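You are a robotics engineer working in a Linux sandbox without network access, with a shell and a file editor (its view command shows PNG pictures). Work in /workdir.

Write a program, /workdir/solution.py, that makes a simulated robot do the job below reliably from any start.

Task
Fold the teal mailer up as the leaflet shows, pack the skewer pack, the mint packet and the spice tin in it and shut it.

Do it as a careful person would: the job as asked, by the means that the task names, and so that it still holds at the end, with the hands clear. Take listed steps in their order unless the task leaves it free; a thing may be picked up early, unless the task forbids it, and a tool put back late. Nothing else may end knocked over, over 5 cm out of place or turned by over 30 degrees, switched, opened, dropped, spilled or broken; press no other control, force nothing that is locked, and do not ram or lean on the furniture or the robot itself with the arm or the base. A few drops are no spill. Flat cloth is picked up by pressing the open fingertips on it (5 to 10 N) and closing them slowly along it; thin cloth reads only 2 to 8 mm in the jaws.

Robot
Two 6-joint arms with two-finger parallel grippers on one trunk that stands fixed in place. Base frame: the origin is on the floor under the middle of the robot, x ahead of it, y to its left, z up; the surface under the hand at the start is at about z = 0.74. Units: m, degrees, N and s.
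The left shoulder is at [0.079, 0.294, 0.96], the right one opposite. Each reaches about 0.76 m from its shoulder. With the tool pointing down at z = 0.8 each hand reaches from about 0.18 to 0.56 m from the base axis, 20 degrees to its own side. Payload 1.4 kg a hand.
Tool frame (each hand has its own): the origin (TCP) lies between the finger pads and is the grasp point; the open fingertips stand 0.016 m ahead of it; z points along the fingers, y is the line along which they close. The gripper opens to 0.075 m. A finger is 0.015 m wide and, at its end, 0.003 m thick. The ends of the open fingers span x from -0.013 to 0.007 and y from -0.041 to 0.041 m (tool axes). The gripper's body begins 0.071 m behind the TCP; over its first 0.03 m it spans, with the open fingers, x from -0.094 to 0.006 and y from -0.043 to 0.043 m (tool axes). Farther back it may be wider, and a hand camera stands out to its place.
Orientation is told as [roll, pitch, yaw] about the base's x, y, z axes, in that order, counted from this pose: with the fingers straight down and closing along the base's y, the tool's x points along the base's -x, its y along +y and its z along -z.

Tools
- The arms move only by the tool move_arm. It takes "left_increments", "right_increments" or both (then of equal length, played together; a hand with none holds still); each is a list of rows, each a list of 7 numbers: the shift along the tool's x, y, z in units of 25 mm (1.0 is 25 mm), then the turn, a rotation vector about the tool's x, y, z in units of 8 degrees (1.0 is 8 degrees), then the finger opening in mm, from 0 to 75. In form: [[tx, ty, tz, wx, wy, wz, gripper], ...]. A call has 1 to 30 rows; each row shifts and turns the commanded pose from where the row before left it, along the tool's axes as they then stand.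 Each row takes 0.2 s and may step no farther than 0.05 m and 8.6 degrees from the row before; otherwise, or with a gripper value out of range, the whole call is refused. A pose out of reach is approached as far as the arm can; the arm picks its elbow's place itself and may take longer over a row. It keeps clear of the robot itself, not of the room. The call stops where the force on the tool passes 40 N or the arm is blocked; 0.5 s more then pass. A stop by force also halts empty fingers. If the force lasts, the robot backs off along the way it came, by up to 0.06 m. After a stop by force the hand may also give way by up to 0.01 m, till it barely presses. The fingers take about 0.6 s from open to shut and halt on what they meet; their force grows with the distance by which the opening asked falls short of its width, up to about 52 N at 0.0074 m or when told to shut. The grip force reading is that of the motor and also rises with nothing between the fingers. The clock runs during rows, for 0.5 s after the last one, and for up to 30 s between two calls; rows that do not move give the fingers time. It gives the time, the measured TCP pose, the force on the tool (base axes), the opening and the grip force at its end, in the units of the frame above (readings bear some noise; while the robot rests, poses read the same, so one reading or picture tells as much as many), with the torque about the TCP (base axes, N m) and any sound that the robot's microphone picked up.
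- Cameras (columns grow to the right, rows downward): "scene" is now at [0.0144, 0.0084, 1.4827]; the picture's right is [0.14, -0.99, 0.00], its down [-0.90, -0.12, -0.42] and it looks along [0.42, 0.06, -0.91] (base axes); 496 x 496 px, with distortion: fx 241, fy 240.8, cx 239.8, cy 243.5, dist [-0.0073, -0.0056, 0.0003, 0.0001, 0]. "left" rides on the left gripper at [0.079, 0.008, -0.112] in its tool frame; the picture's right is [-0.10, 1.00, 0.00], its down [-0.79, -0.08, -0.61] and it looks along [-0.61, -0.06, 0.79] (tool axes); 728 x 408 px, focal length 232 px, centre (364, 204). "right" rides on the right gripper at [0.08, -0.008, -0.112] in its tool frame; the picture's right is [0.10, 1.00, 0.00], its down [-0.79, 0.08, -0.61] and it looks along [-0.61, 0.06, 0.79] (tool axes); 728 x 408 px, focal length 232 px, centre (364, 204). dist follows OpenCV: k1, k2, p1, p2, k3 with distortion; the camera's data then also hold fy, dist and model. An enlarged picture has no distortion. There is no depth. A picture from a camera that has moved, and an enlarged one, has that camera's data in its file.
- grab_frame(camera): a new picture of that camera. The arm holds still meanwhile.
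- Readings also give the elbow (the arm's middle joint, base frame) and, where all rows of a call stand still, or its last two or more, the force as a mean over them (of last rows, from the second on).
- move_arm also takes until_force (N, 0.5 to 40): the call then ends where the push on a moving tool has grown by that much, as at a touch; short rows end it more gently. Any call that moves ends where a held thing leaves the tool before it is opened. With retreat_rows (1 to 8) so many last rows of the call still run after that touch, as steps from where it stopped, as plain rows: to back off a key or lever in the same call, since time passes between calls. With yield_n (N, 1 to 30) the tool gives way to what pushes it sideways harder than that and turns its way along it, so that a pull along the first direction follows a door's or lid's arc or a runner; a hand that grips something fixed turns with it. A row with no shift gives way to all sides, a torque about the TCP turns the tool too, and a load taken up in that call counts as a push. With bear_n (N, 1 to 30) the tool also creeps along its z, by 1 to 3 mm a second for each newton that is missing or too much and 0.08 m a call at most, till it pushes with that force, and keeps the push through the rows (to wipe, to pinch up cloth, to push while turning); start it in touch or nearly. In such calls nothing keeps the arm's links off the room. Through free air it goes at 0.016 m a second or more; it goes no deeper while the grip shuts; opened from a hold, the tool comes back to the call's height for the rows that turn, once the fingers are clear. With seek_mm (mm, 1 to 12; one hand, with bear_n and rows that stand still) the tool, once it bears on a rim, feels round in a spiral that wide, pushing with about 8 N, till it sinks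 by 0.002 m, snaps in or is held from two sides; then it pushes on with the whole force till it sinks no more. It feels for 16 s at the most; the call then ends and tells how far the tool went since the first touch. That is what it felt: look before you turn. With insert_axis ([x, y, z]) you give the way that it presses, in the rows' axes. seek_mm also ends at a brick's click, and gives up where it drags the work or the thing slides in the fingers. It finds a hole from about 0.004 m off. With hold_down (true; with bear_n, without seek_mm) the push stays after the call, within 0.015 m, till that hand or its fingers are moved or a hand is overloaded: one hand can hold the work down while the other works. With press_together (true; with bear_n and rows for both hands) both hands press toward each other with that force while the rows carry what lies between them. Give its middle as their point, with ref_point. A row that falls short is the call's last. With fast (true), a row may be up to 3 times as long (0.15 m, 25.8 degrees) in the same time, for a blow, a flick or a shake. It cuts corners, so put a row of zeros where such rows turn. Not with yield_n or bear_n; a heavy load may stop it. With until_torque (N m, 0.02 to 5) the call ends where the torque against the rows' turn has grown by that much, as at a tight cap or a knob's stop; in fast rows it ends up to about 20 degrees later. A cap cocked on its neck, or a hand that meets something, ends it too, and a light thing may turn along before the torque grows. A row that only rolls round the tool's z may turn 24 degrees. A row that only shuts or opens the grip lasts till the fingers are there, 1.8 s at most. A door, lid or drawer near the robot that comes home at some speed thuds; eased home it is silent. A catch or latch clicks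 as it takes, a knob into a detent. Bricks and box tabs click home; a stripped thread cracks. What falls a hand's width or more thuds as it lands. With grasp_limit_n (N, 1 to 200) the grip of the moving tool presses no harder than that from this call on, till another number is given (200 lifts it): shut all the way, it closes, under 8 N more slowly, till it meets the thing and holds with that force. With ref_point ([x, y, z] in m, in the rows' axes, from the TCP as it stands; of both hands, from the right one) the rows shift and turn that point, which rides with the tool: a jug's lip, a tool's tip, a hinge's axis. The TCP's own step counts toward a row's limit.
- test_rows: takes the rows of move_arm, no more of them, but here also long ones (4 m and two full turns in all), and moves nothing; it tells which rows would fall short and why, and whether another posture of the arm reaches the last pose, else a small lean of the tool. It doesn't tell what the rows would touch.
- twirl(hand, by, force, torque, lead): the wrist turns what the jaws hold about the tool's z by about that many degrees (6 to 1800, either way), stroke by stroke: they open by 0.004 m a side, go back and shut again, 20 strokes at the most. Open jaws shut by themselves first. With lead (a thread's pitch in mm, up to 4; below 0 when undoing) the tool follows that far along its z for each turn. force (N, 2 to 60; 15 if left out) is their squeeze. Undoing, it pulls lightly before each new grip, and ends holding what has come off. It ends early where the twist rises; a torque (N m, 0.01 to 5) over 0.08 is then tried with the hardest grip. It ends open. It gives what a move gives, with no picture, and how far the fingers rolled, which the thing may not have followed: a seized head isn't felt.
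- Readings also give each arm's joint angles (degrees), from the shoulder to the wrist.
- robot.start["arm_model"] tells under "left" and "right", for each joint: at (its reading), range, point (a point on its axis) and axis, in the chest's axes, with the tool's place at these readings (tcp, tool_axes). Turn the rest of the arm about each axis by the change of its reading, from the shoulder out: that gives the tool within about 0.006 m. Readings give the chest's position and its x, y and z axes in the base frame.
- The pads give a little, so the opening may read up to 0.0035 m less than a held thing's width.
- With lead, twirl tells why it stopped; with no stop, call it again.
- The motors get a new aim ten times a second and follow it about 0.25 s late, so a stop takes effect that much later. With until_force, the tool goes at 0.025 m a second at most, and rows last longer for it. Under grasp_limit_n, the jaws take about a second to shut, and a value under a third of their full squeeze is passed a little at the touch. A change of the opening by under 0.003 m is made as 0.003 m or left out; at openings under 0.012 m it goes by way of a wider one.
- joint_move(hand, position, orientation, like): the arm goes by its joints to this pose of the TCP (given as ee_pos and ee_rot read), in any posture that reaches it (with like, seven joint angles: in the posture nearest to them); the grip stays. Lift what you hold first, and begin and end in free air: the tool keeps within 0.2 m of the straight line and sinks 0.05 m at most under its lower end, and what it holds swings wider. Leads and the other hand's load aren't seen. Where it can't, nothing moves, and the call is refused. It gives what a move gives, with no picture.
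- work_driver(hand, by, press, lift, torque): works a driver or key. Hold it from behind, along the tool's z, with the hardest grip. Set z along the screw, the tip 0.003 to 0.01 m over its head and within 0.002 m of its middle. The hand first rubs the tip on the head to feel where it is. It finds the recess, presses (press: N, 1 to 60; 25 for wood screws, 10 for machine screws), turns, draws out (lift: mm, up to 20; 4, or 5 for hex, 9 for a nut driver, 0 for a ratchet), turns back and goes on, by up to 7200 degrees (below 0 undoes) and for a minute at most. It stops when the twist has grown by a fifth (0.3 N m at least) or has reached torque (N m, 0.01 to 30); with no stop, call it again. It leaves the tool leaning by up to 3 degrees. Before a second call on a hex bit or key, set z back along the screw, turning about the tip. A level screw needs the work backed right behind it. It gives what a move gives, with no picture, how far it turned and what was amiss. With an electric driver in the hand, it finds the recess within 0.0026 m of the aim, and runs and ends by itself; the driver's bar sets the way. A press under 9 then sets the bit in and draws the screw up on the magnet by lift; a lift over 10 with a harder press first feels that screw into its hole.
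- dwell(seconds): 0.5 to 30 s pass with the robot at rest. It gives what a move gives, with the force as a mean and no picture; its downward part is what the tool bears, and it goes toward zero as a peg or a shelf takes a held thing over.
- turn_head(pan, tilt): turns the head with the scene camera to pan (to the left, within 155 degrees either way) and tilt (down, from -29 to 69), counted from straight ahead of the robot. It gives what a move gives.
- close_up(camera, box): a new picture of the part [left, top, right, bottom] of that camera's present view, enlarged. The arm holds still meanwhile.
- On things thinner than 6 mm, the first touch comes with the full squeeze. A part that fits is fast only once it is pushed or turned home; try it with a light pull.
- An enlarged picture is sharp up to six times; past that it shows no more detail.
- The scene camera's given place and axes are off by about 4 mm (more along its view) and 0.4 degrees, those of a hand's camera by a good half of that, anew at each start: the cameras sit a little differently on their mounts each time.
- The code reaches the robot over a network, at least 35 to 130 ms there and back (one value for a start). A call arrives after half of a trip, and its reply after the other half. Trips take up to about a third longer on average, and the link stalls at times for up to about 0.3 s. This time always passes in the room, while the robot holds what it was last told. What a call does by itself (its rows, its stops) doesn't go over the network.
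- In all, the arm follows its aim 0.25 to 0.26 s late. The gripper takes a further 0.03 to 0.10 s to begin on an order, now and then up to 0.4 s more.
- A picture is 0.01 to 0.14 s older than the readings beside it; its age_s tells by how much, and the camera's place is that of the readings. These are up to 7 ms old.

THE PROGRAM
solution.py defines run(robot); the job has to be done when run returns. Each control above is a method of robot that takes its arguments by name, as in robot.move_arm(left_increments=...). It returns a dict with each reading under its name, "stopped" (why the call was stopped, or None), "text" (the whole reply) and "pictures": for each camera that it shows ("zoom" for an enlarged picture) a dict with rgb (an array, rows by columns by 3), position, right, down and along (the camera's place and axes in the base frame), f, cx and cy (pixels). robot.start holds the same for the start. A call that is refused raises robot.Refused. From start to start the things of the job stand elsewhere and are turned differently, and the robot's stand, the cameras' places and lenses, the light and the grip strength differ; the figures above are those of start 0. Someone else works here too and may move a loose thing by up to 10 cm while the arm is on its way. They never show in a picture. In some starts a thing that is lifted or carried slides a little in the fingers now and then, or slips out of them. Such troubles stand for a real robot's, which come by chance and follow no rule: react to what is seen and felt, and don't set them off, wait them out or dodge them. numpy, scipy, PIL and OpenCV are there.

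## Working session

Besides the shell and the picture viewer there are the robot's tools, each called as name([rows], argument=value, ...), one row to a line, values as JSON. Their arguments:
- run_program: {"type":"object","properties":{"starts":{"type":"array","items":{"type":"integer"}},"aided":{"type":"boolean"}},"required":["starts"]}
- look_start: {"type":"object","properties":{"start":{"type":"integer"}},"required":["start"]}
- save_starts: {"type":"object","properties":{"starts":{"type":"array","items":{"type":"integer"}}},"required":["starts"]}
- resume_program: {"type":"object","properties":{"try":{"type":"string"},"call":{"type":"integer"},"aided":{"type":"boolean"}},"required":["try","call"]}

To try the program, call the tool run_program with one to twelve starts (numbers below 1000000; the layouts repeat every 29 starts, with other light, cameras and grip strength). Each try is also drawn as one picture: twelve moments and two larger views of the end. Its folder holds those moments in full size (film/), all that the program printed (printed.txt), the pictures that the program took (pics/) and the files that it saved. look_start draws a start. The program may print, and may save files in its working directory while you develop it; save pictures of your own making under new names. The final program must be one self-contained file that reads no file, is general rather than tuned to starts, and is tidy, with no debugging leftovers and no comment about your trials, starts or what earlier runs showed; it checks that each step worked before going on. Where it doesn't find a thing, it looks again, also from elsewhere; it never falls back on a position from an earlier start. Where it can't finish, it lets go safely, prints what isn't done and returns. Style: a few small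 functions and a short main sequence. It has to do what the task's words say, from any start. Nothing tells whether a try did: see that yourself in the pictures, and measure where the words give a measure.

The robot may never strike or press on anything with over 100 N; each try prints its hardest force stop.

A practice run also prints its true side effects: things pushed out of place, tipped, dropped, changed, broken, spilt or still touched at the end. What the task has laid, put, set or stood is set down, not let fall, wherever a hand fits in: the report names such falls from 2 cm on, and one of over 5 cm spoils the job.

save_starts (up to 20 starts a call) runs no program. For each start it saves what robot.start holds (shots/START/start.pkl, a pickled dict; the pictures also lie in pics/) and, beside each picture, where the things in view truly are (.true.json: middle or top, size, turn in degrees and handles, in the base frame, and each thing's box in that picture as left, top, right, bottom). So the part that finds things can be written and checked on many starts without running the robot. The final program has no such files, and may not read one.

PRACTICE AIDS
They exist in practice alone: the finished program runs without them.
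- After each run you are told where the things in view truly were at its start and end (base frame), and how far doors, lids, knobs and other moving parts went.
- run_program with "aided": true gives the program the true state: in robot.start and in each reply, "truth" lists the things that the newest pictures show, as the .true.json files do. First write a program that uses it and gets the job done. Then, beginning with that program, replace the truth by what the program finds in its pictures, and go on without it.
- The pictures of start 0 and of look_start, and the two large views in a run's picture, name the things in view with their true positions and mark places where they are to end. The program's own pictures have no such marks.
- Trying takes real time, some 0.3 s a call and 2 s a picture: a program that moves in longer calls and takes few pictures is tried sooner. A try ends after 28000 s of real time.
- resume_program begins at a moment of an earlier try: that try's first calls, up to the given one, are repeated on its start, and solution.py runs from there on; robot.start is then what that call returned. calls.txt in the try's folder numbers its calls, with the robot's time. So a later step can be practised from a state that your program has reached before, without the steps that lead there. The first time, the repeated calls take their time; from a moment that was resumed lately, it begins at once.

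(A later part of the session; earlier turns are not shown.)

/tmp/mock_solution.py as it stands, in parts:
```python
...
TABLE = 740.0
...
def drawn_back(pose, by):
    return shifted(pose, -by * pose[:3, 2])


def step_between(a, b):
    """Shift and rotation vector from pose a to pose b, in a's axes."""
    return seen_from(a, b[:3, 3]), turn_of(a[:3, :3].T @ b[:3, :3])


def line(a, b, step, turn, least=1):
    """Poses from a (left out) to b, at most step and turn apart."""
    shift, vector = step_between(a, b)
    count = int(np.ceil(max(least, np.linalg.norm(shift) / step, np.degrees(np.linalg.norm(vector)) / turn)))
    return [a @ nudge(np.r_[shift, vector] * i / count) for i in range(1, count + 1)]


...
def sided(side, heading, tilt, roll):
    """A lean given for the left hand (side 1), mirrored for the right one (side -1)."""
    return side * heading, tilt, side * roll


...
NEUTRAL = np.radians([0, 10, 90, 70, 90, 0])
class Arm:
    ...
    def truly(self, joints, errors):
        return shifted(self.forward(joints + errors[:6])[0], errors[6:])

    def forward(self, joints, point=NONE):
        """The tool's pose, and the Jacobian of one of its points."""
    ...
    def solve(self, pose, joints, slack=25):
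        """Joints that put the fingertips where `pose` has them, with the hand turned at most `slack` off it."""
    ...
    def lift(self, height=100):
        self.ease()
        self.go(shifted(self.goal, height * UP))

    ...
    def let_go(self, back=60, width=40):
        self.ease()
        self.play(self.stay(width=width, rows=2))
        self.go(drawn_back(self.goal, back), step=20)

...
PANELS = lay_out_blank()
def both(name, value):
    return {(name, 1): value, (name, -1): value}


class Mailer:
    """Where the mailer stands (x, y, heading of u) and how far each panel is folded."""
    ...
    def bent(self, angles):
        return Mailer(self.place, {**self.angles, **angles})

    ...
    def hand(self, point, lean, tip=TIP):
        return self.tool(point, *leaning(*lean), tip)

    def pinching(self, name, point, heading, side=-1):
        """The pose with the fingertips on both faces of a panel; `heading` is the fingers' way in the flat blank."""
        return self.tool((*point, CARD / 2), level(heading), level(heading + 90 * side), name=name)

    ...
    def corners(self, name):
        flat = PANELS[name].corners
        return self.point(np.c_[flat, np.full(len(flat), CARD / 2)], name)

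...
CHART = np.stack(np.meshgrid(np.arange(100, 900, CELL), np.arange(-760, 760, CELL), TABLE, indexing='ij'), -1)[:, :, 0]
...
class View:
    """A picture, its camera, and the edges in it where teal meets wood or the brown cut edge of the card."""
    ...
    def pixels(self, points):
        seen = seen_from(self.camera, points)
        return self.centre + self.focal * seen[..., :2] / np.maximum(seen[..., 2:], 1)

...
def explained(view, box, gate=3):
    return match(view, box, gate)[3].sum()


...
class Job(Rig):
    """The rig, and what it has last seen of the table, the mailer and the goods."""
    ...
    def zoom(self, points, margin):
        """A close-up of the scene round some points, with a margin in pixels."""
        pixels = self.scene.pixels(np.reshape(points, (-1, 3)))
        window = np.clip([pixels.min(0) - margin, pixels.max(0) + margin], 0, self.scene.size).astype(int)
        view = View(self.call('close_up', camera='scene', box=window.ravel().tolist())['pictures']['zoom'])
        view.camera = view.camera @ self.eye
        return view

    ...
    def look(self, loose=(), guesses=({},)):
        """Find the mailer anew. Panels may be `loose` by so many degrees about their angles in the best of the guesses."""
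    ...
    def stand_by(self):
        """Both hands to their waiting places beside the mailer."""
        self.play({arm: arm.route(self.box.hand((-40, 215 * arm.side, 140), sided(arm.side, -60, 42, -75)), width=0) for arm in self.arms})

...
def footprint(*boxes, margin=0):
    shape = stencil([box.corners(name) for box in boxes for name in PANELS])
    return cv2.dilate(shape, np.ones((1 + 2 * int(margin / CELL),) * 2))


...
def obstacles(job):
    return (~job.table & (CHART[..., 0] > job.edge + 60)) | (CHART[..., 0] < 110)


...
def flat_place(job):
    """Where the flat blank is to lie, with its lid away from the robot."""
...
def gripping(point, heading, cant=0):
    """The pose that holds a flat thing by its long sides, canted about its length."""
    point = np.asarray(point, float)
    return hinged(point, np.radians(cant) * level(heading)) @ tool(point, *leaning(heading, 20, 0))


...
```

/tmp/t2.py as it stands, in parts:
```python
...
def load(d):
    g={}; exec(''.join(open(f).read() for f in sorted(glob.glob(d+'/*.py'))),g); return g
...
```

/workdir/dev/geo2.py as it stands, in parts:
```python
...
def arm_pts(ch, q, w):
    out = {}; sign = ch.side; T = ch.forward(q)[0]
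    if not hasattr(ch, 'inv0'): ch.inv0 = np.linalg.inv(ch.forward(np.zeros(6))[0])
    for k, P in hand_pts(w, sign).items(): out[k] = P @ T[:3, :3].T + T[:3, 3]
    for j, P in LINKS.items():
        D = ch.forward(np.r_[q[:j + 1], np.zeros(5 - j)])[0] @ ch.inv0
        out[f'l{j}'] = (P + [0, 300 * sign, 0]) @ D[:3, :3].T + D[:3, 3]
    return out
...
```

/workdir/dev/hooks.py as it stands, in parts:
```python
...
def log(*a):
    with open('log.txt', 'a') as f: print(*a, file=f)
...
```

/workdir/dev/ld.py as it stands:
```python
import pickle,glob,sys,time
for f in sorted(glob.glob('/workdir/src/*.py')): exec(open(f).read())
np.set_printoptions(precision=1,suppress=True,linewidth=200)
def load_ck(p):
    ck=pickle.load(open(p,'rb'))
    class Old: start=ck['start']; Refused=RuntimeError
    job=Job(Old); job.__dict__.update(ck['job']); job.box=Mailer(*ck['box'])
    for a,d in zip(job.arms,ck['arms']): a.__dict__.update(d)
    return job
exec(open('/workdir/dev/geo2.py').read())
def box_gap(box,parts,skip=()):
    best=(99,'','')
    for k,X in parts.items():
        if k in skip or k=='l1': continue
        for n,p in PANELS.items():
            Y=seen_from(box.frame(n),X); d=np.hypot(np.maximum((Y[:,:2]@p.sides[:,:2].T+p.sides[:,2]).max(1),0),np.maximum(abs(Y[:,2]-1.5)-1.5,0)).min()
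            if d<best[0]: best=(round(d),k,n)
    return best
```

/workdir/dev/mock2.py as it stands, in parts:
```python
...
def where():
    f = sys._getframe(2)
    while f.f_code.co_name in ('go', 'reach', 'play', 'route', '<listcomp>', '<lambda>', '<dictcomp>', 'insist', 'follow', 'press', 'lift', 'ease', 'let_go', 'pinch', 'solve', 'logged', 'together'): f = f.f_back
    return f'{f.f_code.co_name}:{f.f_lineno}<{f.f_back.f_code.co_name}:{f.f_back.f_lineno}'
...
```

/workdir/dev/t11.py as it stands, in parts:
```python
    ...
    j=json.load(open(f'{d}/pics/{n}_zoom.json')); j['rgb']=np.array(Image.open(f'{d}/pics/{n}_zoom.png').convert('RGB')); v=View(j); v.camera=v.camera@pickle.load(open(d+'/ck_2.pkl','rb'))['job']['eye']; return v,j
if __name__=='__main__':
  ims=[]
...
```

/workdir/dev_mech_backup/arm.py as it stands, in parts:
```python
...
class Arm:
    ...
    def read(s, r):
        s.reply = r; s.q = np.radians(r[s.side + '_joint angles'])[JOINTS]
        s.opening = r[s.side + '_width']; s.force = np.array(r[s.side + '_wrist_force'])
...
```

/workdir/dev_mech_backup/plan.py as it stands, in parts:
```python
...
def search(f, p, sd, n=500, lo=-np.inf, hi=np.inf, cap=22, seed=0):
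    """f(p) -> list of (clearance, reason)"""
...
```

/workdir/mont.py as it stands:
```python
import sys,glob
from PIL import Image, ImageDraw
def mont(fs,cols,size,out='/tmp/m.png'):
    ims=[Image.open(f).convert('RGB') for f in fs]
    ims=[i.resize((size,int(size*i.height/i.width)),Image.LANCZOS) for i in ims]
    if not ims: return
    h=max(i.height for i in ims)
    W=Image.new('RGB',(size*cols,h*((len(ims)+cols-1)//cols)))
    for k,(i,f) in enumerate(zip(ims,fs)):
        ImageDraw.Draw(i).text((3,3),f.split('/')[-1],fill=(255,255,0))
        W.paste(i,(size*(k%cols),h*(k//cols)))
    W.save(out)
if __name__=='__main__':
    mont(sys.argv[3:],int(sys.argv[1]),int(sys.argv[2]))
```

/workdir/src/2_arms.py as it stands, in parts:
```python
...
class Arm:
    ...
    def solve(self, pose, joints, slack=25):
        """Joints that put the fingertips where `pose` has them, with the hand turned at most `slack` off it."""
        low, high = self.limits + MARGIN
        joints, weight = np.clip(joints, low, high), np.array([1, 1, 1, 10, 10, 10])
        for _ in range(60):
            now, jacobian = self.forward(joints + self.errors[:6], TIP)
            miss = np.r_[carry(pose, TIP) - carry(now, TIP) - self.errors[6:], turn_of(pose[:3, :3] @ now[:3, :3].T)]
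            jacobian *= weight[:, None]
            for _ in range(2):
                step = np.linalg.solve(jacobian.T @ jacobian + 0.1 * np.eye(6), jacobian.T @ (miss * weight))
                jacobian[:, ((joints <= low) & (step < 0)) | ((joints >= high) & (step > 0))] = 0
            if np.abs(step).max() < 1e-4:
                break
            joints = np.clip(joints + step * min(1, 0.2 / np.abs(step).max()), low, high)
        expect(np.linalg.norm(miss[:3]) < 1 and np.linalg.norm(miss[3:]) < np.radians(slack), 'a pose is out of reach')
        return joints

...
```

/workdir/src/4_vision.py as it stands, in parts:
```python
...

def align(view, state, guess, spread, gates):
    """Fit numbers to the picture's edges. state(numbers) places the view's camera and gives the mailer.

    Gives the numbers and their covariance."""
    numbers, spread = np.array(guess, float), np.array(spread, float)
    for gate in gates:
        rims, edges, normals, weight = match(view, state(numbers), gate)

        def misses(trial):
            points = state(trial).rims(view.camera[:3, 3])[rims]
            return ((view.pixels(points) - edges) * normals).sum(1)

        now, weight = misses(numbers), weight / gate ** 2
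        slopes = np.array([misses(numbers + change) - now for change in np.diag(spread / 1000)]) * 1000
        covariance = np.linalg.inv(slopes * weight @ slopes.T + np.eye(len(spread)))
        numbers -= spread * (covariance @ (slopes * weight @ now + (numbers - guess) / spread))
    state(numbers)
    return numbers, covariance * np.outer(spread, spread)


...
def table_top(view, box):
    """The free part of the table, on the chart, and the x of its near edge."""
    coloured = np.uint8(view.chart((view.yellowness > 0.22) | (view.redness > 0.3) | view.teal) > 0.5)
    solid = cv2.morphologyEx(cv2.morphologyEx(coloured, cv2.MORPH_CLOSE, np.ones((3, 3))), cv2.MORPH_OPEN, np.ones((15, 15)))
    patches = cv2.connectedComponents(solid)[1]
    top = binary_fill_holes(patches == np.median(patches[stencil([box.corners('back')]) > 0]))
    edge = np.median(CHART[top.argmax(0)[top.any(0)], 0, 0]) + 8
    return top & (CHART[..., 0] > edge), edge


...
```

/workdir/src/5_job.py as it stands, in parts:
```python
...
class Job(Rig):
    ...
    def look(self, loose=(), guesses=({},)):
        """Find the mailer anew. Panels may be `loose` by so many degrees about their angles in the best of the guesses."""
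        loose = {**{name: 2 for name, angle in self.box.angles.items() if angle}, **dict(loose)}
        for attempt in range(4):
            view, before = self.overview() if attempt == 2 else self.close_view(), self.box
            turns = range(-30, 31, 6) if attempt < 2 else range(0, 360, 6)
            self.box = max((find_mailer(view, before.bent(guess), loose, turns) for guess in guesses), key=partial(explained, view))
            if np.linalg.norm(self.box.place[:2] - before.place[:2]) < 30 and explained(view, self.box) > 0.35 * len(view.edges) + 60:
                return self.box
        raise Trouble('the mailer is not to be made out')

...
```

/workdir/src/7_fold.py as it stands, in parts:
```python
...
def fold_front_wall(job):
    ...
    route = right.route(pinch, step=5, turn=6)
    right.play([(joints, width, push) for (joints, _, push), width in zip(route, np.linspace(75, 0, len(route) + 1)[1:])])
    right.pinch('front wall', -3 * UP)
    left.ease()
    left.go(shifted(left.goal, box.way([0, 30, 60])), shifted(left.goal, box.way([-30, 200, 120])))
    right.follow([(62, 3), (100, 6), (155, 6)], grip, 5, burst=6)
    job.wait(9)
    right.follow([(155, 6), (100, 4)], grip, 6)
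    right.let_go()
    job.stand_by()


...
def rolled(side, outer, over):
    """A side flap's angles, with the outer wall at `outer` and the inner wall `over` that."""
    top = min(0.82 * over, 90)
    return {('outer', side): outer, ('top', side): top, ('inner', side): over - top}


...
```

```bash
cd /workdir && grep -m2 " 1082\.\| 1081\." runs/083_start6/calls.txt | cut -c1-300; for s in 0 6 9 13 23; do echo == $s; grep -A300 "STEP 5" runs/083_start$s/log.txt | sed '/STEP 6/q' | grep  "LOOK\|TROUBLE\|STEP 6\|pinch" | cut -c1-150; done; cat > /tmp/t3.py <<'E'
exec(open('/workdir/dev/ld.py').read())
out=[]
for s in sys.argv[1:]:
    job=load_ck(f'/workdir/runs/{s}/ck_3.pkl'); p=flat_place(job); print(s,p,job.edge)
    im=np.uint8(np.dstack([job.table*120+footprint(Mailer(p))*100,job.table*120,job.table*120+obstacles(job)*80])); out.append(im[::-1,::-1])
cv2.imwrite('/tmp/m.png',np.vstack([np.hstack(out[i:i+3]) for i in range(0,len(out),3)]))
E
python3 /tmp/t3.py 083_start16 083_start9 083_start13 083_start23 083_start6 083_start8
```

```text
749 1081.6 s move_arm
750 1082.3 s joint_move
== 0
453 LOOK bring:1044<centre:1065 [417.8  -4.1   1.6] d6,-1,0 front=82 back=83(144) lBE=-5 lW=12 rBE=-5 | 
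453 LOOK bring:1051<centre:1065 [417.9  -4.1   1.6] d6,-1,0 front=82 back=83(144) lBE=-4 lW=12 rBE=-5 | 
  468 pinch:288<haul:1032 R p-66,2,54 e2,2,2 w2 F-5,-7,3 |
483 LOOK bring:1044<centre:1065 [431.1   4.2   0.6] d6,-1,0 front=82 back=80 lBE=-5 lW=12 rBE=-5 | 
483 LOOK bring:1051<centre:1065 [431.1   4.2   0.6] d6,-1,0 front=82 back=80 lBE=-5 lW=12 rBE=-5 | 
483 STEP 6 fold the left ears
== 6
578 LOOK bring:1044<centre:1065 [412.1  -3.5   1.3] d6,3,0 front=81 back=82(143) lW=11 rBE=-3 | 
578 LOOK bring:1051<centre:1065 [412.1  -3.5   1.3] d6,4,0 front=81 back=82(143) lW=11 rBE=-3 | 
  595 pinch:288<haul:1032 R p-67,2,52 e2,2,-1 w2 F-4,-6,1 |
610 LOOK bring:1044<centre:1065 [430.3   1.1   0.7] d6,3,0 front=80 back=78 lW=11 rBE=-3 | 
610 LOOK bring:1051<centre:1065 [430.4   1.1   0.7] d6,3,0 front=80 back=78 lW=11 rBE=-3 | 
610 STEP 6 fold the left ears
== 9
610 LOOK bring:1044<centre:1065 [405.   56.4   5.8] d-4,2,1 front=82 back=84(144) lBE=-7 lW=12 rBE=-8 | 
633 LOOK bring:1051<centre:1065 [405.   56.3   5.8] d-4,2,1 front=82 back=84 lBE=-7 lW=12 rBE=-8 | 
  652 pinch:288<haul:1032 L p-66,2,54 e1,2,0 w2 F5,-5,0 |
669 LOOK bring:1044<centre:1065 [434.7   0.9   0.4] d-3,3,0 front=82 back=78 lBE=-7 lW=12 rBE=-8 | 
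669 LOOK bring:1051<centre:1065 [434.8   0.9   0.4] d-3,3,0 front=82 back=78 lBE=-7 lW=12 rBE=-8 | 
669 STEP 6 fold the left ears
== 13
652 LOOK bring:1044<centre:1065 [411.3   0.1   1.6] d11,4,0 front=78 back=82(142) lW=12 rBE=-3 | 
652 LOOK bring:1051<centre:1065 [411.3   0.1   1.6] d11,4,0 front=78 back=81(142) lW=12 | 
  668 pinch:288<haul:1032 L p-72,0,52 e-1,0,0 w2 F-4,6,1 | x=399
682 LOOK bring:1044<centre:1065 [429.3  -2.7  -1. ] d11,4,0 front=77 back=78 lW=11 rBE=-3 | 
682 LOOK bring:1051<centre:1065 [429.3  -2.6  -1. ] d11,4,0 front=77 back=78 lW=12 rBE=-3 | 
682 STEP 6 fold the left ears
== 23
530 LOOK bring:1044<centre:1065 [399.  102.5   8.5] d5,0,-1 front=81 back=83(138) lid=5 lW=12 rBE=-3 | 
530 LOOK bring:1051<centre:1065 [399.  102.5   8.4] d5,0,-1 front=81 back=83(138) lid=5 lW=12 | 
  547 pinch:288<haul:1032 L p-68,-1,52 e0,-1,-1 w2 F1,1,5 | front=82
566 LOOK bring:1044<centre:1065 [434.4   0.9   0.1] d5,0,0 front=80 back=78 lid=5 lW=11 rBE=-3 | 
566 LOOK bring:1051<centre:1065 [434.4   0.9   0.1] d5,0,0 front=80 back=78 lid=6 lW=12 rBE=-3 | 
566 STEP 6 fold the left ears
083_start16 [440 130   8] 292.0
083_start9 [410  60   4] 196.0
083_start13 [425   0   0] 208.0
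083_start23 [400 100   6] 248.0
083_start6 [425   0   0] 204.0
083_start8 [400   0   0] 288.0
```

View /tmp/m.png

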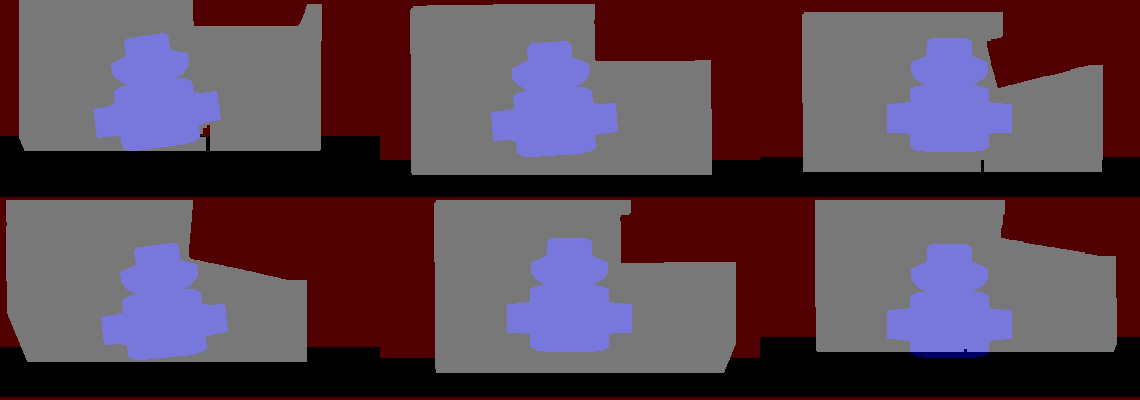

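```bash
cd /workdir && for s in 0 13; do echo == $s; grep -A300 "STEP 14" runs/083_start$s/log.txt | grep -B4 -m1 "TROUBLE" | cut -c1-170; grep ERRORS runs/083_start$s/log.txt; done; echo == 23;  grep -A300 "STEP 17" runs/083_start23/log.txt | sed '/TROUBLE/q' | grep -v "reach:263" | cut -c1-190; python3 mont.py 3 400 runs/083_start16/pics/004_zoom.png $(ls runs/083_start23/pics/*zoom.png | tail -1) $(ls runs/083_start0/pics/*zoom.png | tail -1)
```

```text
== 0
  1023 reach:263<take_tuck:1481 R p61,-62,235 e2,0,1 w36 F-5,0,0 |
  1023 reach:263<take_tuck:1481 R p58,-63,232 e-1,-1,-2 w36 F-10,2,-1 |
  1024 reach:263<take_tuck:1481 R p59,-63,234 e0,-1,0 w36 F-10,2,0 |
  1026 pinch:288<take_tuck:1482 R p58,-63,234 e0,-1,0 w2 F-6,1,0 | mix=410
TROUBLE a pose is out of reach solve:212<follow:306
ERRORS [-0.1 -0.9  0.4 -4.2  0.3 -1.4] [-12.9  -4.5  -2.8] [-0.  -0.8  0.5 -1.   1.5  2. ] [ 0.2  2.1 -3.4] edge 204.0
== 13
  1192 reach:263<take_tuck:1481 R p64,-63,232 e1,-1,-2 w36 F8,-1,0 |
  1193 reach:263<take_tuck:1481 R p62,-61,232 e-1,1,-2 w36 F0,2,-4 |
  1194 reach:263<take_tuck:1481 R p63,-62,233 e0,0,-1 w36 F2,1,-4 |
  1195 pinch:288<take_tuck:1482 R p63,-62,234 e0,0,0 w2 F-2,2,0 |
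TROUBLE a pose is out of reach solve:212<follow:306
ERRORS [-0.2 -1.   0.5  3.2  1.1  4.4] [22.9  1.8 -6.1] [ 0.3 -1.1  0.6  2.3  1.6  3.5] [20.9  5.8 -5.9] edge 208.0
== 23
1307 STEP 17 shut the lid
  1313 stand_by:812<get_ready:1073 L p-38,215,138 e2,0,-2 w0 F-6,-4,-1 R p-41,-216,144 e-1,-1,4 w0 F6,-3,-1 |
1313 LOOK shut_lid:1526 [422.8   5.3  -2.7] d7,-1,0 front=90 back=89 lid=6 tuck=48 lFE=90 lBE=90 lW=87 lO=89 lT=82(79) lI=84(100) rFE=90 rBE=90 rW=91 rO=89 rT=91(83) rI=89(96) | 
  1318 shut_lid:1536 R p25,3,276 e-1,3,5 w52 F-4,-7,-4 |
  1319 reach:253<shut_lid:1537 R p44,1,255 e-2,1,6 w52 F0,2,4 |
  1324 follow:310<glide:316 R p30,2,227 e-5,2,-5 w52 F4,5,2 | lid=8 tuck=63
  1325 follow:310<glide:316 R p13,1,180 e-6,1,-4 w52 F-8,-9,2 | lid=20 tuck=107
  1328 follow:310<glide:316 R p-14,0,142 e-15,0,-11 w46 F-12,-11,0 | lid=37 tuck=104 x=418 skx=417 mix=416 miy=8 spx=418
  1330 follow:310<glide:316 R p-10,1,143 e-5,1,0 w35 F-1,-2,1 | tuck=117  STOP stopped in row 6 (right hand): the held thing left the tool; the commanded pose is now the measured one
  1330 relax:375<follow:310 |
  1331 relax:375<follow:310 |
  1332 follow:310<glide:316 R p-9,0,143 e-3,0,0 w35 F3,4,4 |
  1334 follow:310<glide:316 R p-25,3,126 e-3,3,3 w35 F6,9,4 | lid=50
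  1336 follow:310<glide:316 R p-35,2,106 e-4,2,4 w35 F3,8,1 | lid=63
  1337 follow:310<glide:316 R p-40,3,87 e-4,3,-1 w39 F0,1,6 | lid=74 tuck=105 x=422 skx=420 mix=419 spx=421
  1339 shut_lid:1541 R p-46,2,87 e4,2,1 w48 F-3,-8,3 | tuck=102 x=419 skx=418 mix=416 spx=418
  1340 shut_lid:1541 R p-55,4,73 e3,4,0 w61 F2,0,6 | lid=80 tuck=98
  1341 shut_lid:1541 R p-58,3,58 e4,3,-1 w66 F2,0,6 | lid=89 tuck=91
  1342 shut_lid:1541 R p-59,3,54 e3,3,-2 w66 F2,-1,9 | lid=91 tuck=88
  1343 shut_lid:1541 R p-60,4,53 e3,4,-3 w66 F2,0,14 |
  1353 wait:342<shut_lid:1542 |
  1354 ease:281<lift:284 R p-57,3,55 e6,3,-1 w66 F0,-2,3 |
  1355 lift:285<shut_lid:1543 R p-56,6,125 e6,6,9 w66 F1,-1,-3 |
  1362 stand_back:808<shut_lid:1544 L p-291,508,222 e-4,1,2 w0 F0,-1,-5 R p-234,-553,224 e1,1,2 w66 F4,-7,2 |
1362 LOOK check_lid:1548 [422.8   5.5  -2.3] d4,-1,0 front=90 back=90 lid=49(91) tuck=48(88) lFE=90 lBE=90 lW=86(89) lO=89 lT=80 lI=83(100) rFE=90 rBE=90 rW=91 rO=90 rT=90(83) rI=89(96) | 
TROUBLE the lid is not down check_lid:1549Traceback (most recent call last):
  File "/workdir/mont.py", line 14, in <module>
    mont(sys.argv[3:],int(sys.argv[1]),int(sys.argv[2]))
    ~~~~^^^^^^^^^^^^^^^^^^^^^^^^^^^^^^^^^^^^^^^^^^^^^^^^
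  File "/workdir/mont.py", line 4, in mont
    ims=[Image.open(f).convert('RGB') for f in fs]
         ~~~~~~~~~~^^^
    fp = builtins.open(filename, "rb")
FileNotFoundError: [Errno 2] No such file or directory: 'runs/083_start16/pics/004_zoom.png'
```

View /tmp/m.png

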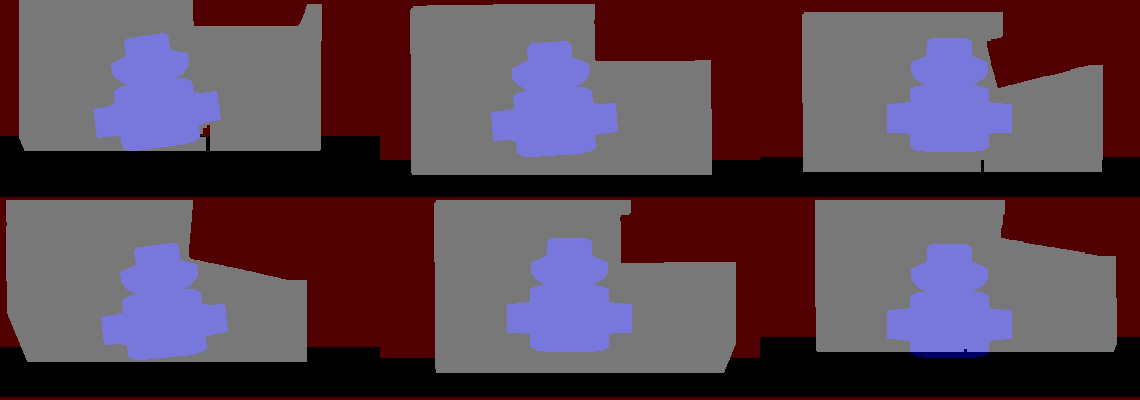

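```bash
cd /workdir && python3 - <<'E'
import pickle,cv2,glob
d=pickle.load(open('runs/083_start23/look_1362.pkl','rb')); cv2.imwrite('/tmp/a.png',cv2.imdecode(d['pic']['rgb'],1)[...,::-1])
E
python3 mont.py 3 400 $(ls runs/083_start16/pics/*zoom.png | head -1) /tmp/a.png $(ls runs/083_start0/pics/*zoom.png | tail -1)
```

```text
(no output)
```

View /tmp/m.png

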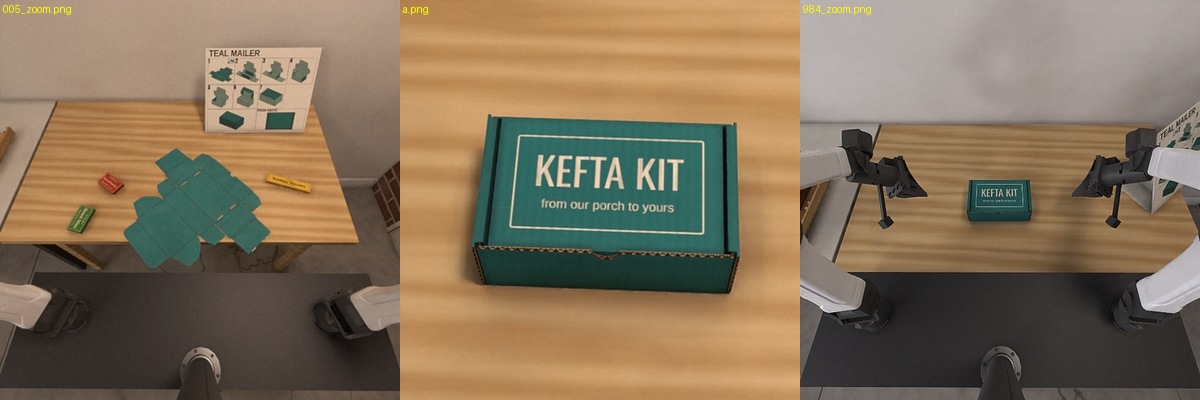

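```bash
cd /workdir && python3 - <<'E'
import glob,os
out=[]
for s in (9,13,23):
    t=[l for l in open(f'runs/083_start{s}/log.txt') if 'check_front_wall' in l and 'LOOK' in l][0].split()[0]
    calls=[l.split() for l in open(f'runs/083_start{s}/calls.txt') if l[0].isdigit()]
    n=[int(c[0]) for c in calls if float(c[1])<=float(t)+1][-1]
    P=sorted(glob.glob(f'runs/083_start{s}/pics/*zoom.png'),key=lambda p:int(os.path.basename(p).split('_')[0]))
    import json
    W=[p for p in P if json.load(open(p[:-4]+'.json'))['f']<420]
    num=lambda p:int(os.path.basename(p).split('_')[0])
    out.append([p for p in W if num(p)>=n-8][0])
print(' '.join(out)); os.system('python3 mont.py 3 400 '+' '.join(out))
E
```

```text
runs/083_start9/pics/232_zoom.png runs/083_start13/pics/227_zoom.png runs/083_start23/pics/241_zoom.png
```

View /tmp/m.png

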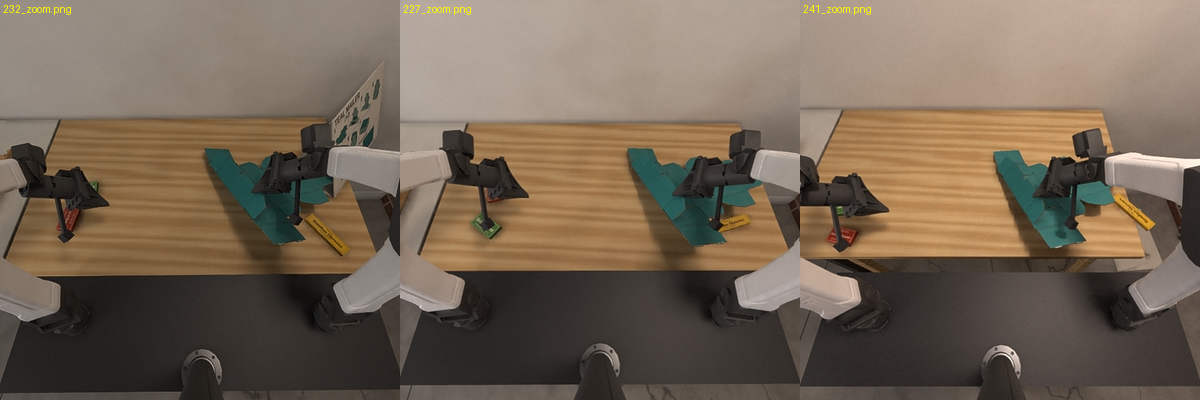

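```bash
cd /workdir && cat > dev/ed.py <<'E'
def sub(f, a, b):
    s=open(f).read(); assert s.count(a)==1, (f, a, s.count(a)); open(f,'w').write(s.replace(a,b))
def between(f, a, b, new):
    s=open(f).read(); i=s.index(a); j=s.index(b,i) if b else len(s); open(f,'w').write(s[:i]+new+s[j:])
G,A,M,V,J,P,F,K,R=['/workdir/src/'+n+'.py' for n in '1_geometry 2_arms 3_mailer 4_vision 5_job 6_prepare 7_fold 8_pack 9_run'.split()]
E
python3 - <<'E'
exec(open('dev/ed.py').read())
sub(F,'''    right.let_go()
    job.stand_by()
''','''    right.let_go()
    right.lift(70)
''')
sub(V,'''def align(view, state''','''def likeness(view, box):
    """The edges that the mailer explains, less the wood inside its outline and the teal outside it."""
    shape = np.zeros(view.teal.shape, np.uint8)
    for name in PANELS:
        cv2.fillPoly(shape, [np.int32(8 * view.pixels(box.corners(name)))], 1, shift=3)
    return explained(view, box) - np.count_nonzero(np.where(shape, view.wood, view.teal)) / 8


def align(view, state''')
sub(J,"key=partial(explained, view))","key=partial(likeness, view))")
sub(V,"    return top & (CHART[..., 0] > edge), edge","    return (cv2.morphologyEx(np.uint8(top), cv2.MORPH_CLOSE, np.ones((21, 21))) > 0) & (CHART[..., 0] > edge), edge")
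E
cat > dev/v1.py <<'E'
"""replay saved looks: python3 dev/v1.py 'runs/083*' pattern [all]"""
exec(open('/workdir/dev/ld.py').read())
def short(n): return n if isinstance(n, str) else 'rl'[n[1] > 0] + ''.join(w[0] for w in n[0].split()).upper()
def replay(f):
    d=pickle.load(open(f,'rb')); p=dict(d['pic']); p['rgb']=cv2.imdecode(p['rgb'],1); v=View(p); v.camera=v.camera@d['eye']
    job=Job.__new__(Job); job.box=Mailer(*d['prior']); job.close_view=job.overview=lambda:v
    return d,v,job
if __name__=='__main__' and len(sys.argv)>2:
  for f in sorted(glob.glob(sys.argv[1]+'/look_*.pkl')):
    d=pickle.load(open(f,'rb'))
    if not re.search(sys.argv[2],d['where']): continue
    d,v,job=replay(f); a,k=d['args']; t=time.time(); T=d['true']
    try: job.look(*a,**k); ok=''
    except Trouble: ok='FAIL'
    b=job.box; L=dict(a[0]) if a else {}
    print(f[5:-4],d['where'][:14],ok,f'{time.time()-t:.0f}s',(b.place-[T['x'],T['y'],T['yaw']]).round(),' '.join(f"{short(n)}={b.angles[n]:.0f}({T.get(short(n),0):.0f})" for n in L if len(sys.argv)>3 or abs(b.angles[n]-T.get(short(n),0))>3))
E
OMP_NUM_THREADS=1 python3 dev/v1.py 'runs/083*' 'check_lid' all | cut -c1-150 &  OMP_NUM_THREADS=1 python3 dev/v1.py 'runs/083*' 'check_(side|wing|ears|square)' > /tmp/o2.txt; wait; cut -c1-130 /tmp/o2.txt | sed 's/083_start//; s/look_//; s/check_//'
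```

```text
083_start0/look_1374 check_lid:1548  3s [ 3. -1.  0.] lid=48(91) tuck=70(88)
083_start0/look_1450 check_lid:1548  2s [ 3. -1. -0.] lid=48(92) tuck=62(88)
083_start0/look_1524 check_lid:1548  3s [ 8. -3.  0.] lid=43(92) tuck=53(88)
083_start0/look_1691 check_lid:1548  3s [ 9. -6.  0.] lid=44(92) tuck=67(88)
083_start0/look_1768 check_lid:1548  5s [ 7. -2.  0.] lid=46(92) tuck=50(88)
083_start23/look_1362 check_lid:1548  3s [ 4. -1. -0.] lid=48(91) tuck=51(88)
083_start23/look_1428 check_lid:1548  3s [ 4. -0. -0.] lid=49(92) tuck=50(88)
083_start23/look_1492 check_lid:1548  6s [ 4. -1. -0.] lid=49(92) tuck=51(88)
083_start23/look_1557 check_lid:1548  3s [ 7. -1.  0.] lid=46(92) tuck=54(88)
083_start23/look_1622 check_lid:1548  3s [ 7. -1. -0.] lid=46(92) tuck=48(88)
083_start9/look_1538 check_lid:1548  3s [-5.  3.  0.] lid=49(91) tuck=62(88)
083_start9/look_1603 check_lid:1548  3s [-2.  1.  1.] lid=46(92) tuck=58(88)
083_start9/look_1669 check_lid:1548  3s [-2.  1.  1.] lid=46(92) tuck=56(88)
083_start9/look_1740 check_lid:1548  4s [-2.  1.  0.] lid=45(92) tuck=58(88)
083_start9/look_1972 check_lid:1548  2s [-5.  5.  0.] lid=50(91) tuck=89(88)
0/0563 ears:124  2s [ 5. -2. -0.] 
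0/0641 ears:124  2s [ 6. -1. -0.] 
0/0675 square:1  0s [ 6. -1. -0.] 
0/0792 side_wal  4s [ 6. -1.  0.] lI=85(96)
0/0883 side_wal  5s [ 4. -1. -0.] rT=91(81) rI=90(98)
0/1268 wing:151  1s [ 4. -1. -0.] 
0/1318 wing:151  1s [ 3. -1. -0.] lid=4(1)
13/0757 ears:124  2s [11.  3. -0.] front=78(70)
13/0834 ears:124  2s [12.  4. -0.] 
13/0865 square:1  0s [12.  3. -0.] 
13/0968 side_wal  4s [11.  3.  0.] lT=89(85) lI=90(94)
13/1056 side_wal  4s [10.  4. -0.] rT=90(81) rI=90(99)
23/0641 ears:124  3s [ 5. -0.  0.] 
23/0764 ears:124  1s [ 5. -0. -0.] 
23/0796 square:1  0s [ 5. -0. -0.] 
23/0955 side_wal  4s [ 5. -0. -0.] lI=85(99)
23/1042 side_wal  4s [ 4. -0.  0.] rT=90(83) rI=90(96)
23/1258 wing:151  1s [ 4.  0. -0.] 
23/1307 wing:151  1s [ 7. -0.  0.] 
6/0686 ears:124  2s [ 6.  3. -0.] front=78(70)
6/0762 ears:124  2s [ 6.  4. -0.] front=78(70)
6/0794 square:1  0s [6. 3. 1.] 
6/0898 side_wal  8s [ 5.  3. -0.] lT=89(83) lI=90(96)
6/0991 side_wal  4s [ 4.  3. -0.] rT=90(80) rI=90(100)
9/0748 ears:124  2s [-3.  3.  0.] 
9/0895 ears:124  1s [-4.  3.  0.] 
9/0926 square:1  0s [-4.  3.  0.] 
9/1101 side_wal  4s [-3.  3.  1.] lT=89(82) lI=90(97)
9/1189 side_wal  4s [-5.  3.  0.] rT=91(81) rI=91(98)
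9/1434 wing:151  1s [-5.  3.  1.] 
9/1480 wing:151  1s [-5.  2.  1.] 
```

```bash
cd /workdir && cat > /tmp/t4.py <<'E'
exec(open('/workdir/dev/ld.py').read())
S={'front':89,'back':89,**both('front ear',90),**both('back ear',90),('wing',1):12,**rolled(-1,90,180),**rolled(1,90,180)}
jobs=[load_ck(f'/workdir/runs/083_start{s}/ck_14.pkl') for s in (0,13,23)]
def sweep(job,place,h,u=294,v=62):
    arm=job.right; box=Mailer(place).bent(S); q=arm.solve(box.hand((-40,-215,140),sided(-1,-60,42,-75)),NEUTRAL); worst=0; last=arm.forward(q)[0]
    poses=[box.bent({'tuck':t,'lid':3}).pinching('tuck',(u,-v),h,1) for t in range(0,105,8)]
    try:
        for p in line(last,poses[0],40,8)+poses:
            q=arm.solve(p,q); worst=max(worst,np.degrees(np.linalg.norm(step_between(arm.truly(q,arm.errors),p)[1])))
    except Trouble: return '--'
    return f'{worst:2.0f}'
for h in (80,90,102,114,125):
    print(h,' | '.join(' '.join(sweep(j,(x,y,w),h) for x in (405,420,432,445,465)) for j in jobs[1:2] for y,w in ((0,0),(-20,-5),(-20,5),(20,-5),(20,5))))
print(np.degrees(jobs[0].right.limits))
E
python3 /tmp/t4.py
```

```text
80 --  8  8  8 -- | -- -- --  7  7 | -- -- 16 16 -- | --  6  6  6  6 | 10 10 -- -- 11
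90 --  1  1  0  0 | -- -- --  1  1 | -- -- -- -- -- | -- --  2  1  1 |  1  1  1  2  2
102 -- --  6  6  5 | -- -- -- --  6 | -- --  5  4  4 | --  9  8  7  6 | --  6  5  5  4
114 13 13 12 11 10 | 15 14 13 13 12 | -- 11 10 10  9 | 15 14 13 13 11 | 12 11 11 10  9
125 18 17 17 16 15 | 19 19 18 17 16 | 17 16 15 15 14 | 19 18 17 17 15 | 17 16 15 15 13
[[-148.  -88.    2.  -88.    2. -118.]
 [ 173.  118.  175.   88.  178.  118.]]
```

```bash
cd /workdir && cat > /tmp/t4.py <<'E'
exec(open('/workdir/dev/ld.py').read())
S={'front':89,'back':89,**both('front ear',90),**both('back ear',90),('wing',1):12,**rolled(-1,90,180),**rolled(1,90,180)}
job=load_ck(f'/workdir/runs/083_start23/ck_14.pkl'); arm=job.right; arm.errors[:]=0
def sweep(place,h,cs,show=False,u=294,v=62):
    box=Mailer(place).bent(S); q=arm.solve(box.hand((-40,-215,140),sided(-1,-60,42,-75)),NEUTRAL); worst=0; last=arm.forward(q)[0]; Q=[]
    poses=[box.bent({'tuck':t,'lid':3}).pinching('tuck',(u,-v),h,cs) for t in range(0,105,8)]
    try:
        for p in line(last,poses[0],40,8): q=arm.solve(p,q,90)
        for p in poses:
            q=arm.solve(p,q); Q.append(q); worst=max(worst,np.degrees(np.linalg.norm(step_between(arm.truly(q,arm.errors),p)[1])))
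    except Trouble: return '--'
    if show: print(np.degrees(Q)[[0,6,-1]].round().tolist())
    return f'{worst:2.0f}'
for cs in (1,-1):
  for h in (90,102,120,135,150,165,180):
    print(cs,h,' | '.join(' '.join(sweep((x,y,w),h,cs) for x in (405,432,460)) for y,w in ((0,0),(-20,-5),(-20,5),(20,-5),(20,5))),end=' '); sweep((432,0,0),h,cs,1)=='--' and print()
E
python3 /tmp/t4.py
```

```text
1 90  1  0  0 |  2  1  0 | -- -- -- |  2  1  0 |  0  0  0 [[7.0, 33.0, 111.0, -54.0, 7.0, -2.0], [9.0, 29.0, 129.0, -68.0, 9.0, -50.0], [9.0, 44.0, 133.0, -85.0, 9.0, -107.0]]
1 102  6  5  4 |  8  6  5 |  5  4  3 |  8  6  5 |  5  4  3 [[9.0, 29.0, 93.0, 20.0, 15.0, -53.0], [12.0, 16.0, 132.0, -37.0, 22.0, -70.0], [12.0, 39.0, 141.0, -85.0, 22.0, -110.0]]
1 120 15 13 12 | 16 15 13 | 13 12 10 | 16 14 12 | 13 12 10 [[14.0, 31.0, 77.0, 49.0, 33.0, -65.0], [19.0, 6.0, 134.0, -23.0, 46.0, -73.0], [19.0, 32.0, 150.0, -85.0, 46.0, -108.0]]
1 135 20 18 17 | 21 19 18 | 19 18 16 | 19 18 16 | 19 17 15 [[18.0, 35.0, 63.0, 63.0, 48.0, -65.0], [27.0, 1.0, 132.0, -14.0, 67.0, -72.0], [30.0, 29.0, 154.0, -85.0, 73.0, -102.0]]
1 150 21 20 18 | 22 20 19 | 22 21 19 | 19 18 17 | 20 19 17 [[24.0, 43.0, 44.0, 78.0, 64.0, -63.0], [35.0, 2.0, 127.0, -5.0, 89.0, -68.0], [42.0, 30.0, 151.0, -85.0, 104.0, -95.0]]
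1 165 19 18 17 | 19 19 17 | 21 20 19 | 17 16 15 | 19 18 17 [[29.0, 48.0, 33.0, 85.0, 78.0, -60.0], [42.0, 8.0, 118.0, 5.0, 108.0, -63.0], [50.0, 36.0, 142.0, -85.0, 129.0, -90.0]]
1 180 16 16 15 | 17 16 15 | 18 17 16 | 15 14 17 | 16 15 18 [[34.0, 49.0, 33.0, 85.0, 92.0, -58.0], [47.0, 17.0, 105.0, 19.0, 124.0, -55.0], [54.0, 43.0, 131.0, -85.0, 147.0, -90.0]]
-1 90  7  6  6 |  8  8  8 | --  5 -- | 13 12 12 |  5  5  5 [[7.0, 44.0, 93.0, 16.0, 5.0, 115.0], [7.0, 44.0, 110.0, -49.0, 7.0, 115.0], [7.0, 48.0, 111.0, -68.0, 7.0, 74.0]]
-1 102  2  1  1 |  3  3  2 |  2  1  0 |  8  7  7 |  1  0  0 [[7.0, 39.0, 96.0, 19.0, 14.0, 115.0], [7.0, 35.0, 117.0, -37.0, 18.0, 105.0], [7.0, 47.0, 121.0, -85.0, 19.0, 82.0]]
-1 120  9  7  6 | 10  9  7 |  8  6  5 | 10  8  6 |  7  6  4 [[8.0, 35.0, 87.0, 43.0, 31.0, 105.0], [9.0, 21.0, 126.0, -25.0, 37.0, 100.0], [9.0, 39.0, 135.0, -85.0, 37.0, 77.0]]
-1 135 15 13 11 | 16 15 13 | 14 12 10 | 16 14 12 | 13 12 10 [[10.0, 34.0, 78.0, 56.0, 46.0, 104.0], [14.0, 11.0, 131.0, -19.0, 56.0, 100.0], [14.0, 33.0, 144.0, -85.0, 55.0, 76.0]]
-1 150 20 18 17 | 21 20 18 | 19 18 16 | 20 19 17 | 19 17 15 [[14.0, 35.0, 67.0, 68.0, 62.0, 106.0], [20.0, 4.0, 132.0, -11.0, 76.0, 103.0], [21.0, 28.0, 151.0, -85.0, 78.0, 79.0]]
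-1 165 22 21 19 | 23 22 20 | 23 21 20 | 21 20 19 | 21 20 18 [[19.0, 41.0, 51.0, 81.0, 77.0, 110.0], [29.0, 1.0, 129.0, -2.0, 97.0, 108.0], [34.0, 27.0, 154.0, -85.0, 109.0, 86.0]]
-1 180 21 20 19 | 21 20 19 | 22 21 20 | 19 18 17 | 20 20 18 [[25.0, 42.0, 46.0, 85.0, 90.0, 115.0], [37.0, 4.0, 122.0, 10.0, 117.0, 115.0], [45.0, 32.0, 149.0, -85.0, 138.0, 93.0]]
```

```bash
cd /workdir && python3 - <<'E'
exec(open('dev/ed.py').read())
sub(A,'''        for _ in range(60):
            now, jacobian''','''        for damping in np.r_[np.full(25, 0.1), np.geomspace(0.1, 3000, 35)]:
            now, jacobian''')
sub(A,"jacobian.T @ jacobian + 0.1 * np.eye(6)","jacobian.T @ jacobian + damping * np.eye(6)")
E
cat > /tmp/t4.py <<'E'
exec(open('/workdir/dev/ld.py').read())
S={'front':89,'back':89,**both('front ear',90),**both('back ear',90),('wing',1):12,**rolled(-1,90,180),**rolled(1,90,180)}
jobs=[load_ck(f'/workdir/runs/083_start{s}/ck_14.pkl') for s in (0,13,23)]
def sweep(job,place,h,u=294,v=62):
    arm=job.right; box=Mailer(place).bent(S); q=arm.solve(box.hand((-40,-215,140),sided(-1,-60,42,-75)),NEUTRAL); worst=jump=0; last=arm.forward(q)[0]
    poses=[box.bent({'tuck':t,'lid':3}).pinching('tuck',(u,-v),h,1) for t in range(0,105,5)]
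    try:
        for p in line(last,drawn_back(poses[0],75),40,8)+[drawn_back(poses[0],40),poses[0]]: q=arm.solve(p,q)
        for p in poses:
            q,o=arm.solve(p,q),q; jump=max(jump,np.degrees(abs(q-o).max())); worst=max(worst,np.degrees(np.linalg.norm(step_between(arm.truly(q,arm.errors),p)[1])))
    except Trouble: return '  -- '
    return f'{worst:2.0f}/{jump:2.0f}'
for h in (102,107):
  for j in jobs:
    print(h,' | '.join(' '.join(sweep(j,(x,y,w),h) for x in (405,432,460)) for y,w in ((0,0),(-20,-5),(-20,5),(20,-5),(20,5))))
E
python3 /tmp/t4.py
```

```text
102  5/ 7  4/ 7  3/ 7 |  6/ 7  5/ 7  4/ 6 |  4/ 9  3/ 9  2/ 9 |  6/ 6  5/ 6  3/ 6 |  4/ 7  3/ 7  2/ 8
102  6/ 7  5/ 7  4/ 7 |  7/ 8  6/ 7  5/ 7 |  5/ 9  4/ 9  3/ 9 |  8/ 7  7/ 6  5/ 6 |  5/ 7  4/ 7  3/ 7
102  6/ 7  4/ 6  3/ 6 |  7/ 7  6/ 6  4/ 6 |  4/ 8  3/ 8  2/ 9 |  7/ 6  6/ 6  4/ 6 |  4/ 7  3/ 7  2/ 7
107  7/ 8  6/ 8  4/ 7 |  8/ 8  7/ 8  5/ 7 |  6/ 9  4/ 9  3/10 |  8/ 7  7/ 7  5/ 6 |  6/ 8  4/ 8  3/ 9
107  9/ 8  7/ 8  6/ 8 | 10/ 9  9/ 8  7/ 8 |  7/10  6/ 9  5/ 9 | 10/ 8  9/ 7  7/ 7 |  7/ 8  6/ 8  5/ 8
107  8/ 8  6/ 7  5/ 7 |  9/ 8  8/ 8  6/ 7 |  6/ 9  5/ 9  4/ 9 |  9/ 7  8/ 7  6/ 6 |  6/ 8  5/ 7  4/ 8
```

```bash
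cd /workdir && cat > /tmp/t5.py <<'E'
exec(open('/workdir/dev/ld.py').read())
job=load_ck('/workdir/runs/083_start6/ck_13.pkl'); arm=job.left; print(job.goods, arm.errors)
pl=job.goods['spice tin']
for z in (27,18,5):
    p=gripping([*pl[:2],TABLE+z],36); q=arm.solve(p,NEUTRAL); P=arm_pts(arm,q,75)
    print(z,np.degrees(q),{k:(round((np.hypot(X[:,0],np.maximum(abs(X[:,1])-280,0))-160).min()), round(np.hypot(X[:,0]-79,X[:,1]-294).min())) for k,X in P.items()}, P['cam'].mean(0), P['cam'].min(0))
E
python3 /tmp/t5.py; sed -n 1,30p dev/geo2.py | cut -c1-200
```

```text
{'spice tin': array([300.6, 431.2,  36.5])} [-0.   0.  -0.   0.  -0.   0.   8.9  3.1 -4. ]
27 [-27.6   8.2 146.7   4.   93.7   5.1] {'finger': (137, 226), 'body': (108, 192), 'cam': (18, 103), 'l1': (-118, 3), 'l2': (-50, 33), 'l3': (117, 200)} [201.7 373.4 876.4] [157.5 340.4 845.7]
18 [-27.6  10.2 147.4   1.2  93.7   5.1] {'finger': (137, 225), 'body': (108, 192), 'cam': (17, 103), 'l1': (-118, 4), 'l2': (-43, 41), 'l3': (117, 200)} [201.6 373.3 867.5] [157.4 340.4 836.8]
5 [-27.6  13.4 148.2  -2.7  93.7   5.1] {'finger': (137, 225), 'body': (108, 191), 'cam': (17, 103), 'l1': (-118, 3), 'l2': (-31, 52), 'l3': (116, 200)} [201.5 373.3 854.7] [157.3 340.3 824. ]
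"""offline surface points of arm and hand"""
from scipy.spatial import cKDTree
def _boxpts(lo, hi, n=12):
    g = [np.linspace(a, b, max(2, int(abs(b - a) / n) + 2)) for a, b in zip(lo, hi)]
    P = np.stack(np.meshgrid(*g, indexing='ij'), -1).reshape(-1, 3)
    return P[((P == lo) | (P == hi)).any(1)]
def _cyl(a, b, r, n=12):
    a, b = np.array(a, float), np.array(b, float); d = (b - a) / np.linalg.norm(b - a); e = np.cross(d, [.3, .5, .8]); e /= np.linalg.norm(e); f = np.cross(d, e)
    t = np.linspace(0, 1, int(np.linalg.norm(b - a) / n) + 2); w = np.linspace(0, 2 * np.pi, max(5, int(6.3 * r / n)), endpoint=False)
    ring = np.outer(np.cos(w), e) + np.outer(np.sin(w), f)
    return np.vstack([a + (b - a) * k + r * ring for k in t] + [a + r / 2 * ring, b + r / 2 * ring])
_Z = np.arange(16, -56, -3.); _X = np.interp(-_Z, [-16, 0, 20, 32, 44], [-6, -22, -43, -58, -94]); _Y = np.interp(-_Z, [-16, 0, 20, 42, 55], [3, 7, 14, 25, 27])
FINGER = np.array([(x, y, z) for z, x0, y0 in zip(_Z, _X, _Y) for x in np.linspace(x0, 6, max(3, int((6 - x0) / 7))) for y in (0, y0)])
BODY = np.vstack([_boxpts([-94, -45, -85], [6, 45, -56]), _cyl([-44, 0, -85], [-44, 0, -196], 29), _boxpts([-92, -15, -105], [-72, 15, -85])])
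def hand_pts(w, sign=1):
    cam = np.vstack([_cyl([-15, 0, -125], [80, 8 * sign, -125], 6), _boxpts([78, 8 * sign - 13, -133], [104, 8 * sign + 13, -106])])
    return {'finger': np.vstack([FINGER + [0, w / 2, 0], FINGER * [1, -1, 1] - [0, w / 2, 0]]) , 'body': BODY, 'cam': cam}
LINKS = {1: _cyl([80, 0, 960], [80, 0, 1224], 42, 20), 2: np.vstack([_cyl([80, 0, 1224], [20, 0, 1280], 38, 20), _cyl([20, 0, 1280], [20, 0, 1469], 32, 15), _cyl([20, -35, 1469], [20, 35, 1469], 32)])
         3: np.vstack([_cyl([20, 0, 1469], [-45, 0, 1500], 25), _cyl([-19, 0, 1543], [-80, 0, 1543], 30)])}
def arm_pts(ch, q, w):
    out = {}; sign = ch.side; T = ch.forward(q)[0]
    if not hasattr(ch, 'inv0'): ch.inv0 = np.linalg.inv(ch.forward(np.zeros(6))[0])
    for k, P in hand_pts(w, sign).items(): out[k] = P @ T[:3, :3].T + T[:3, 3]
    for j, P in LINKS.items():
        D = ch.forward(np.r_[q[:j + 1], np.zeros(5 - j)])[0] @ ch.inv0
        out[f'l{j}'] = (P + [0, 300 * sign, 0]) @ D[:3, :3].T + D[:3, 3]
    return out
def gap(A, B):
    ka = np.concatenate([[k] * len(v) for k, v in A.items()]); kb = np.concatenate([[k] * len(v) for k, v in B.items()])
    d, i = cKDTree(np.vstack(list(A.values()))).query(np.vstack(list(B.values())), distance_upper_bound=150); j = d.argmin()
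```

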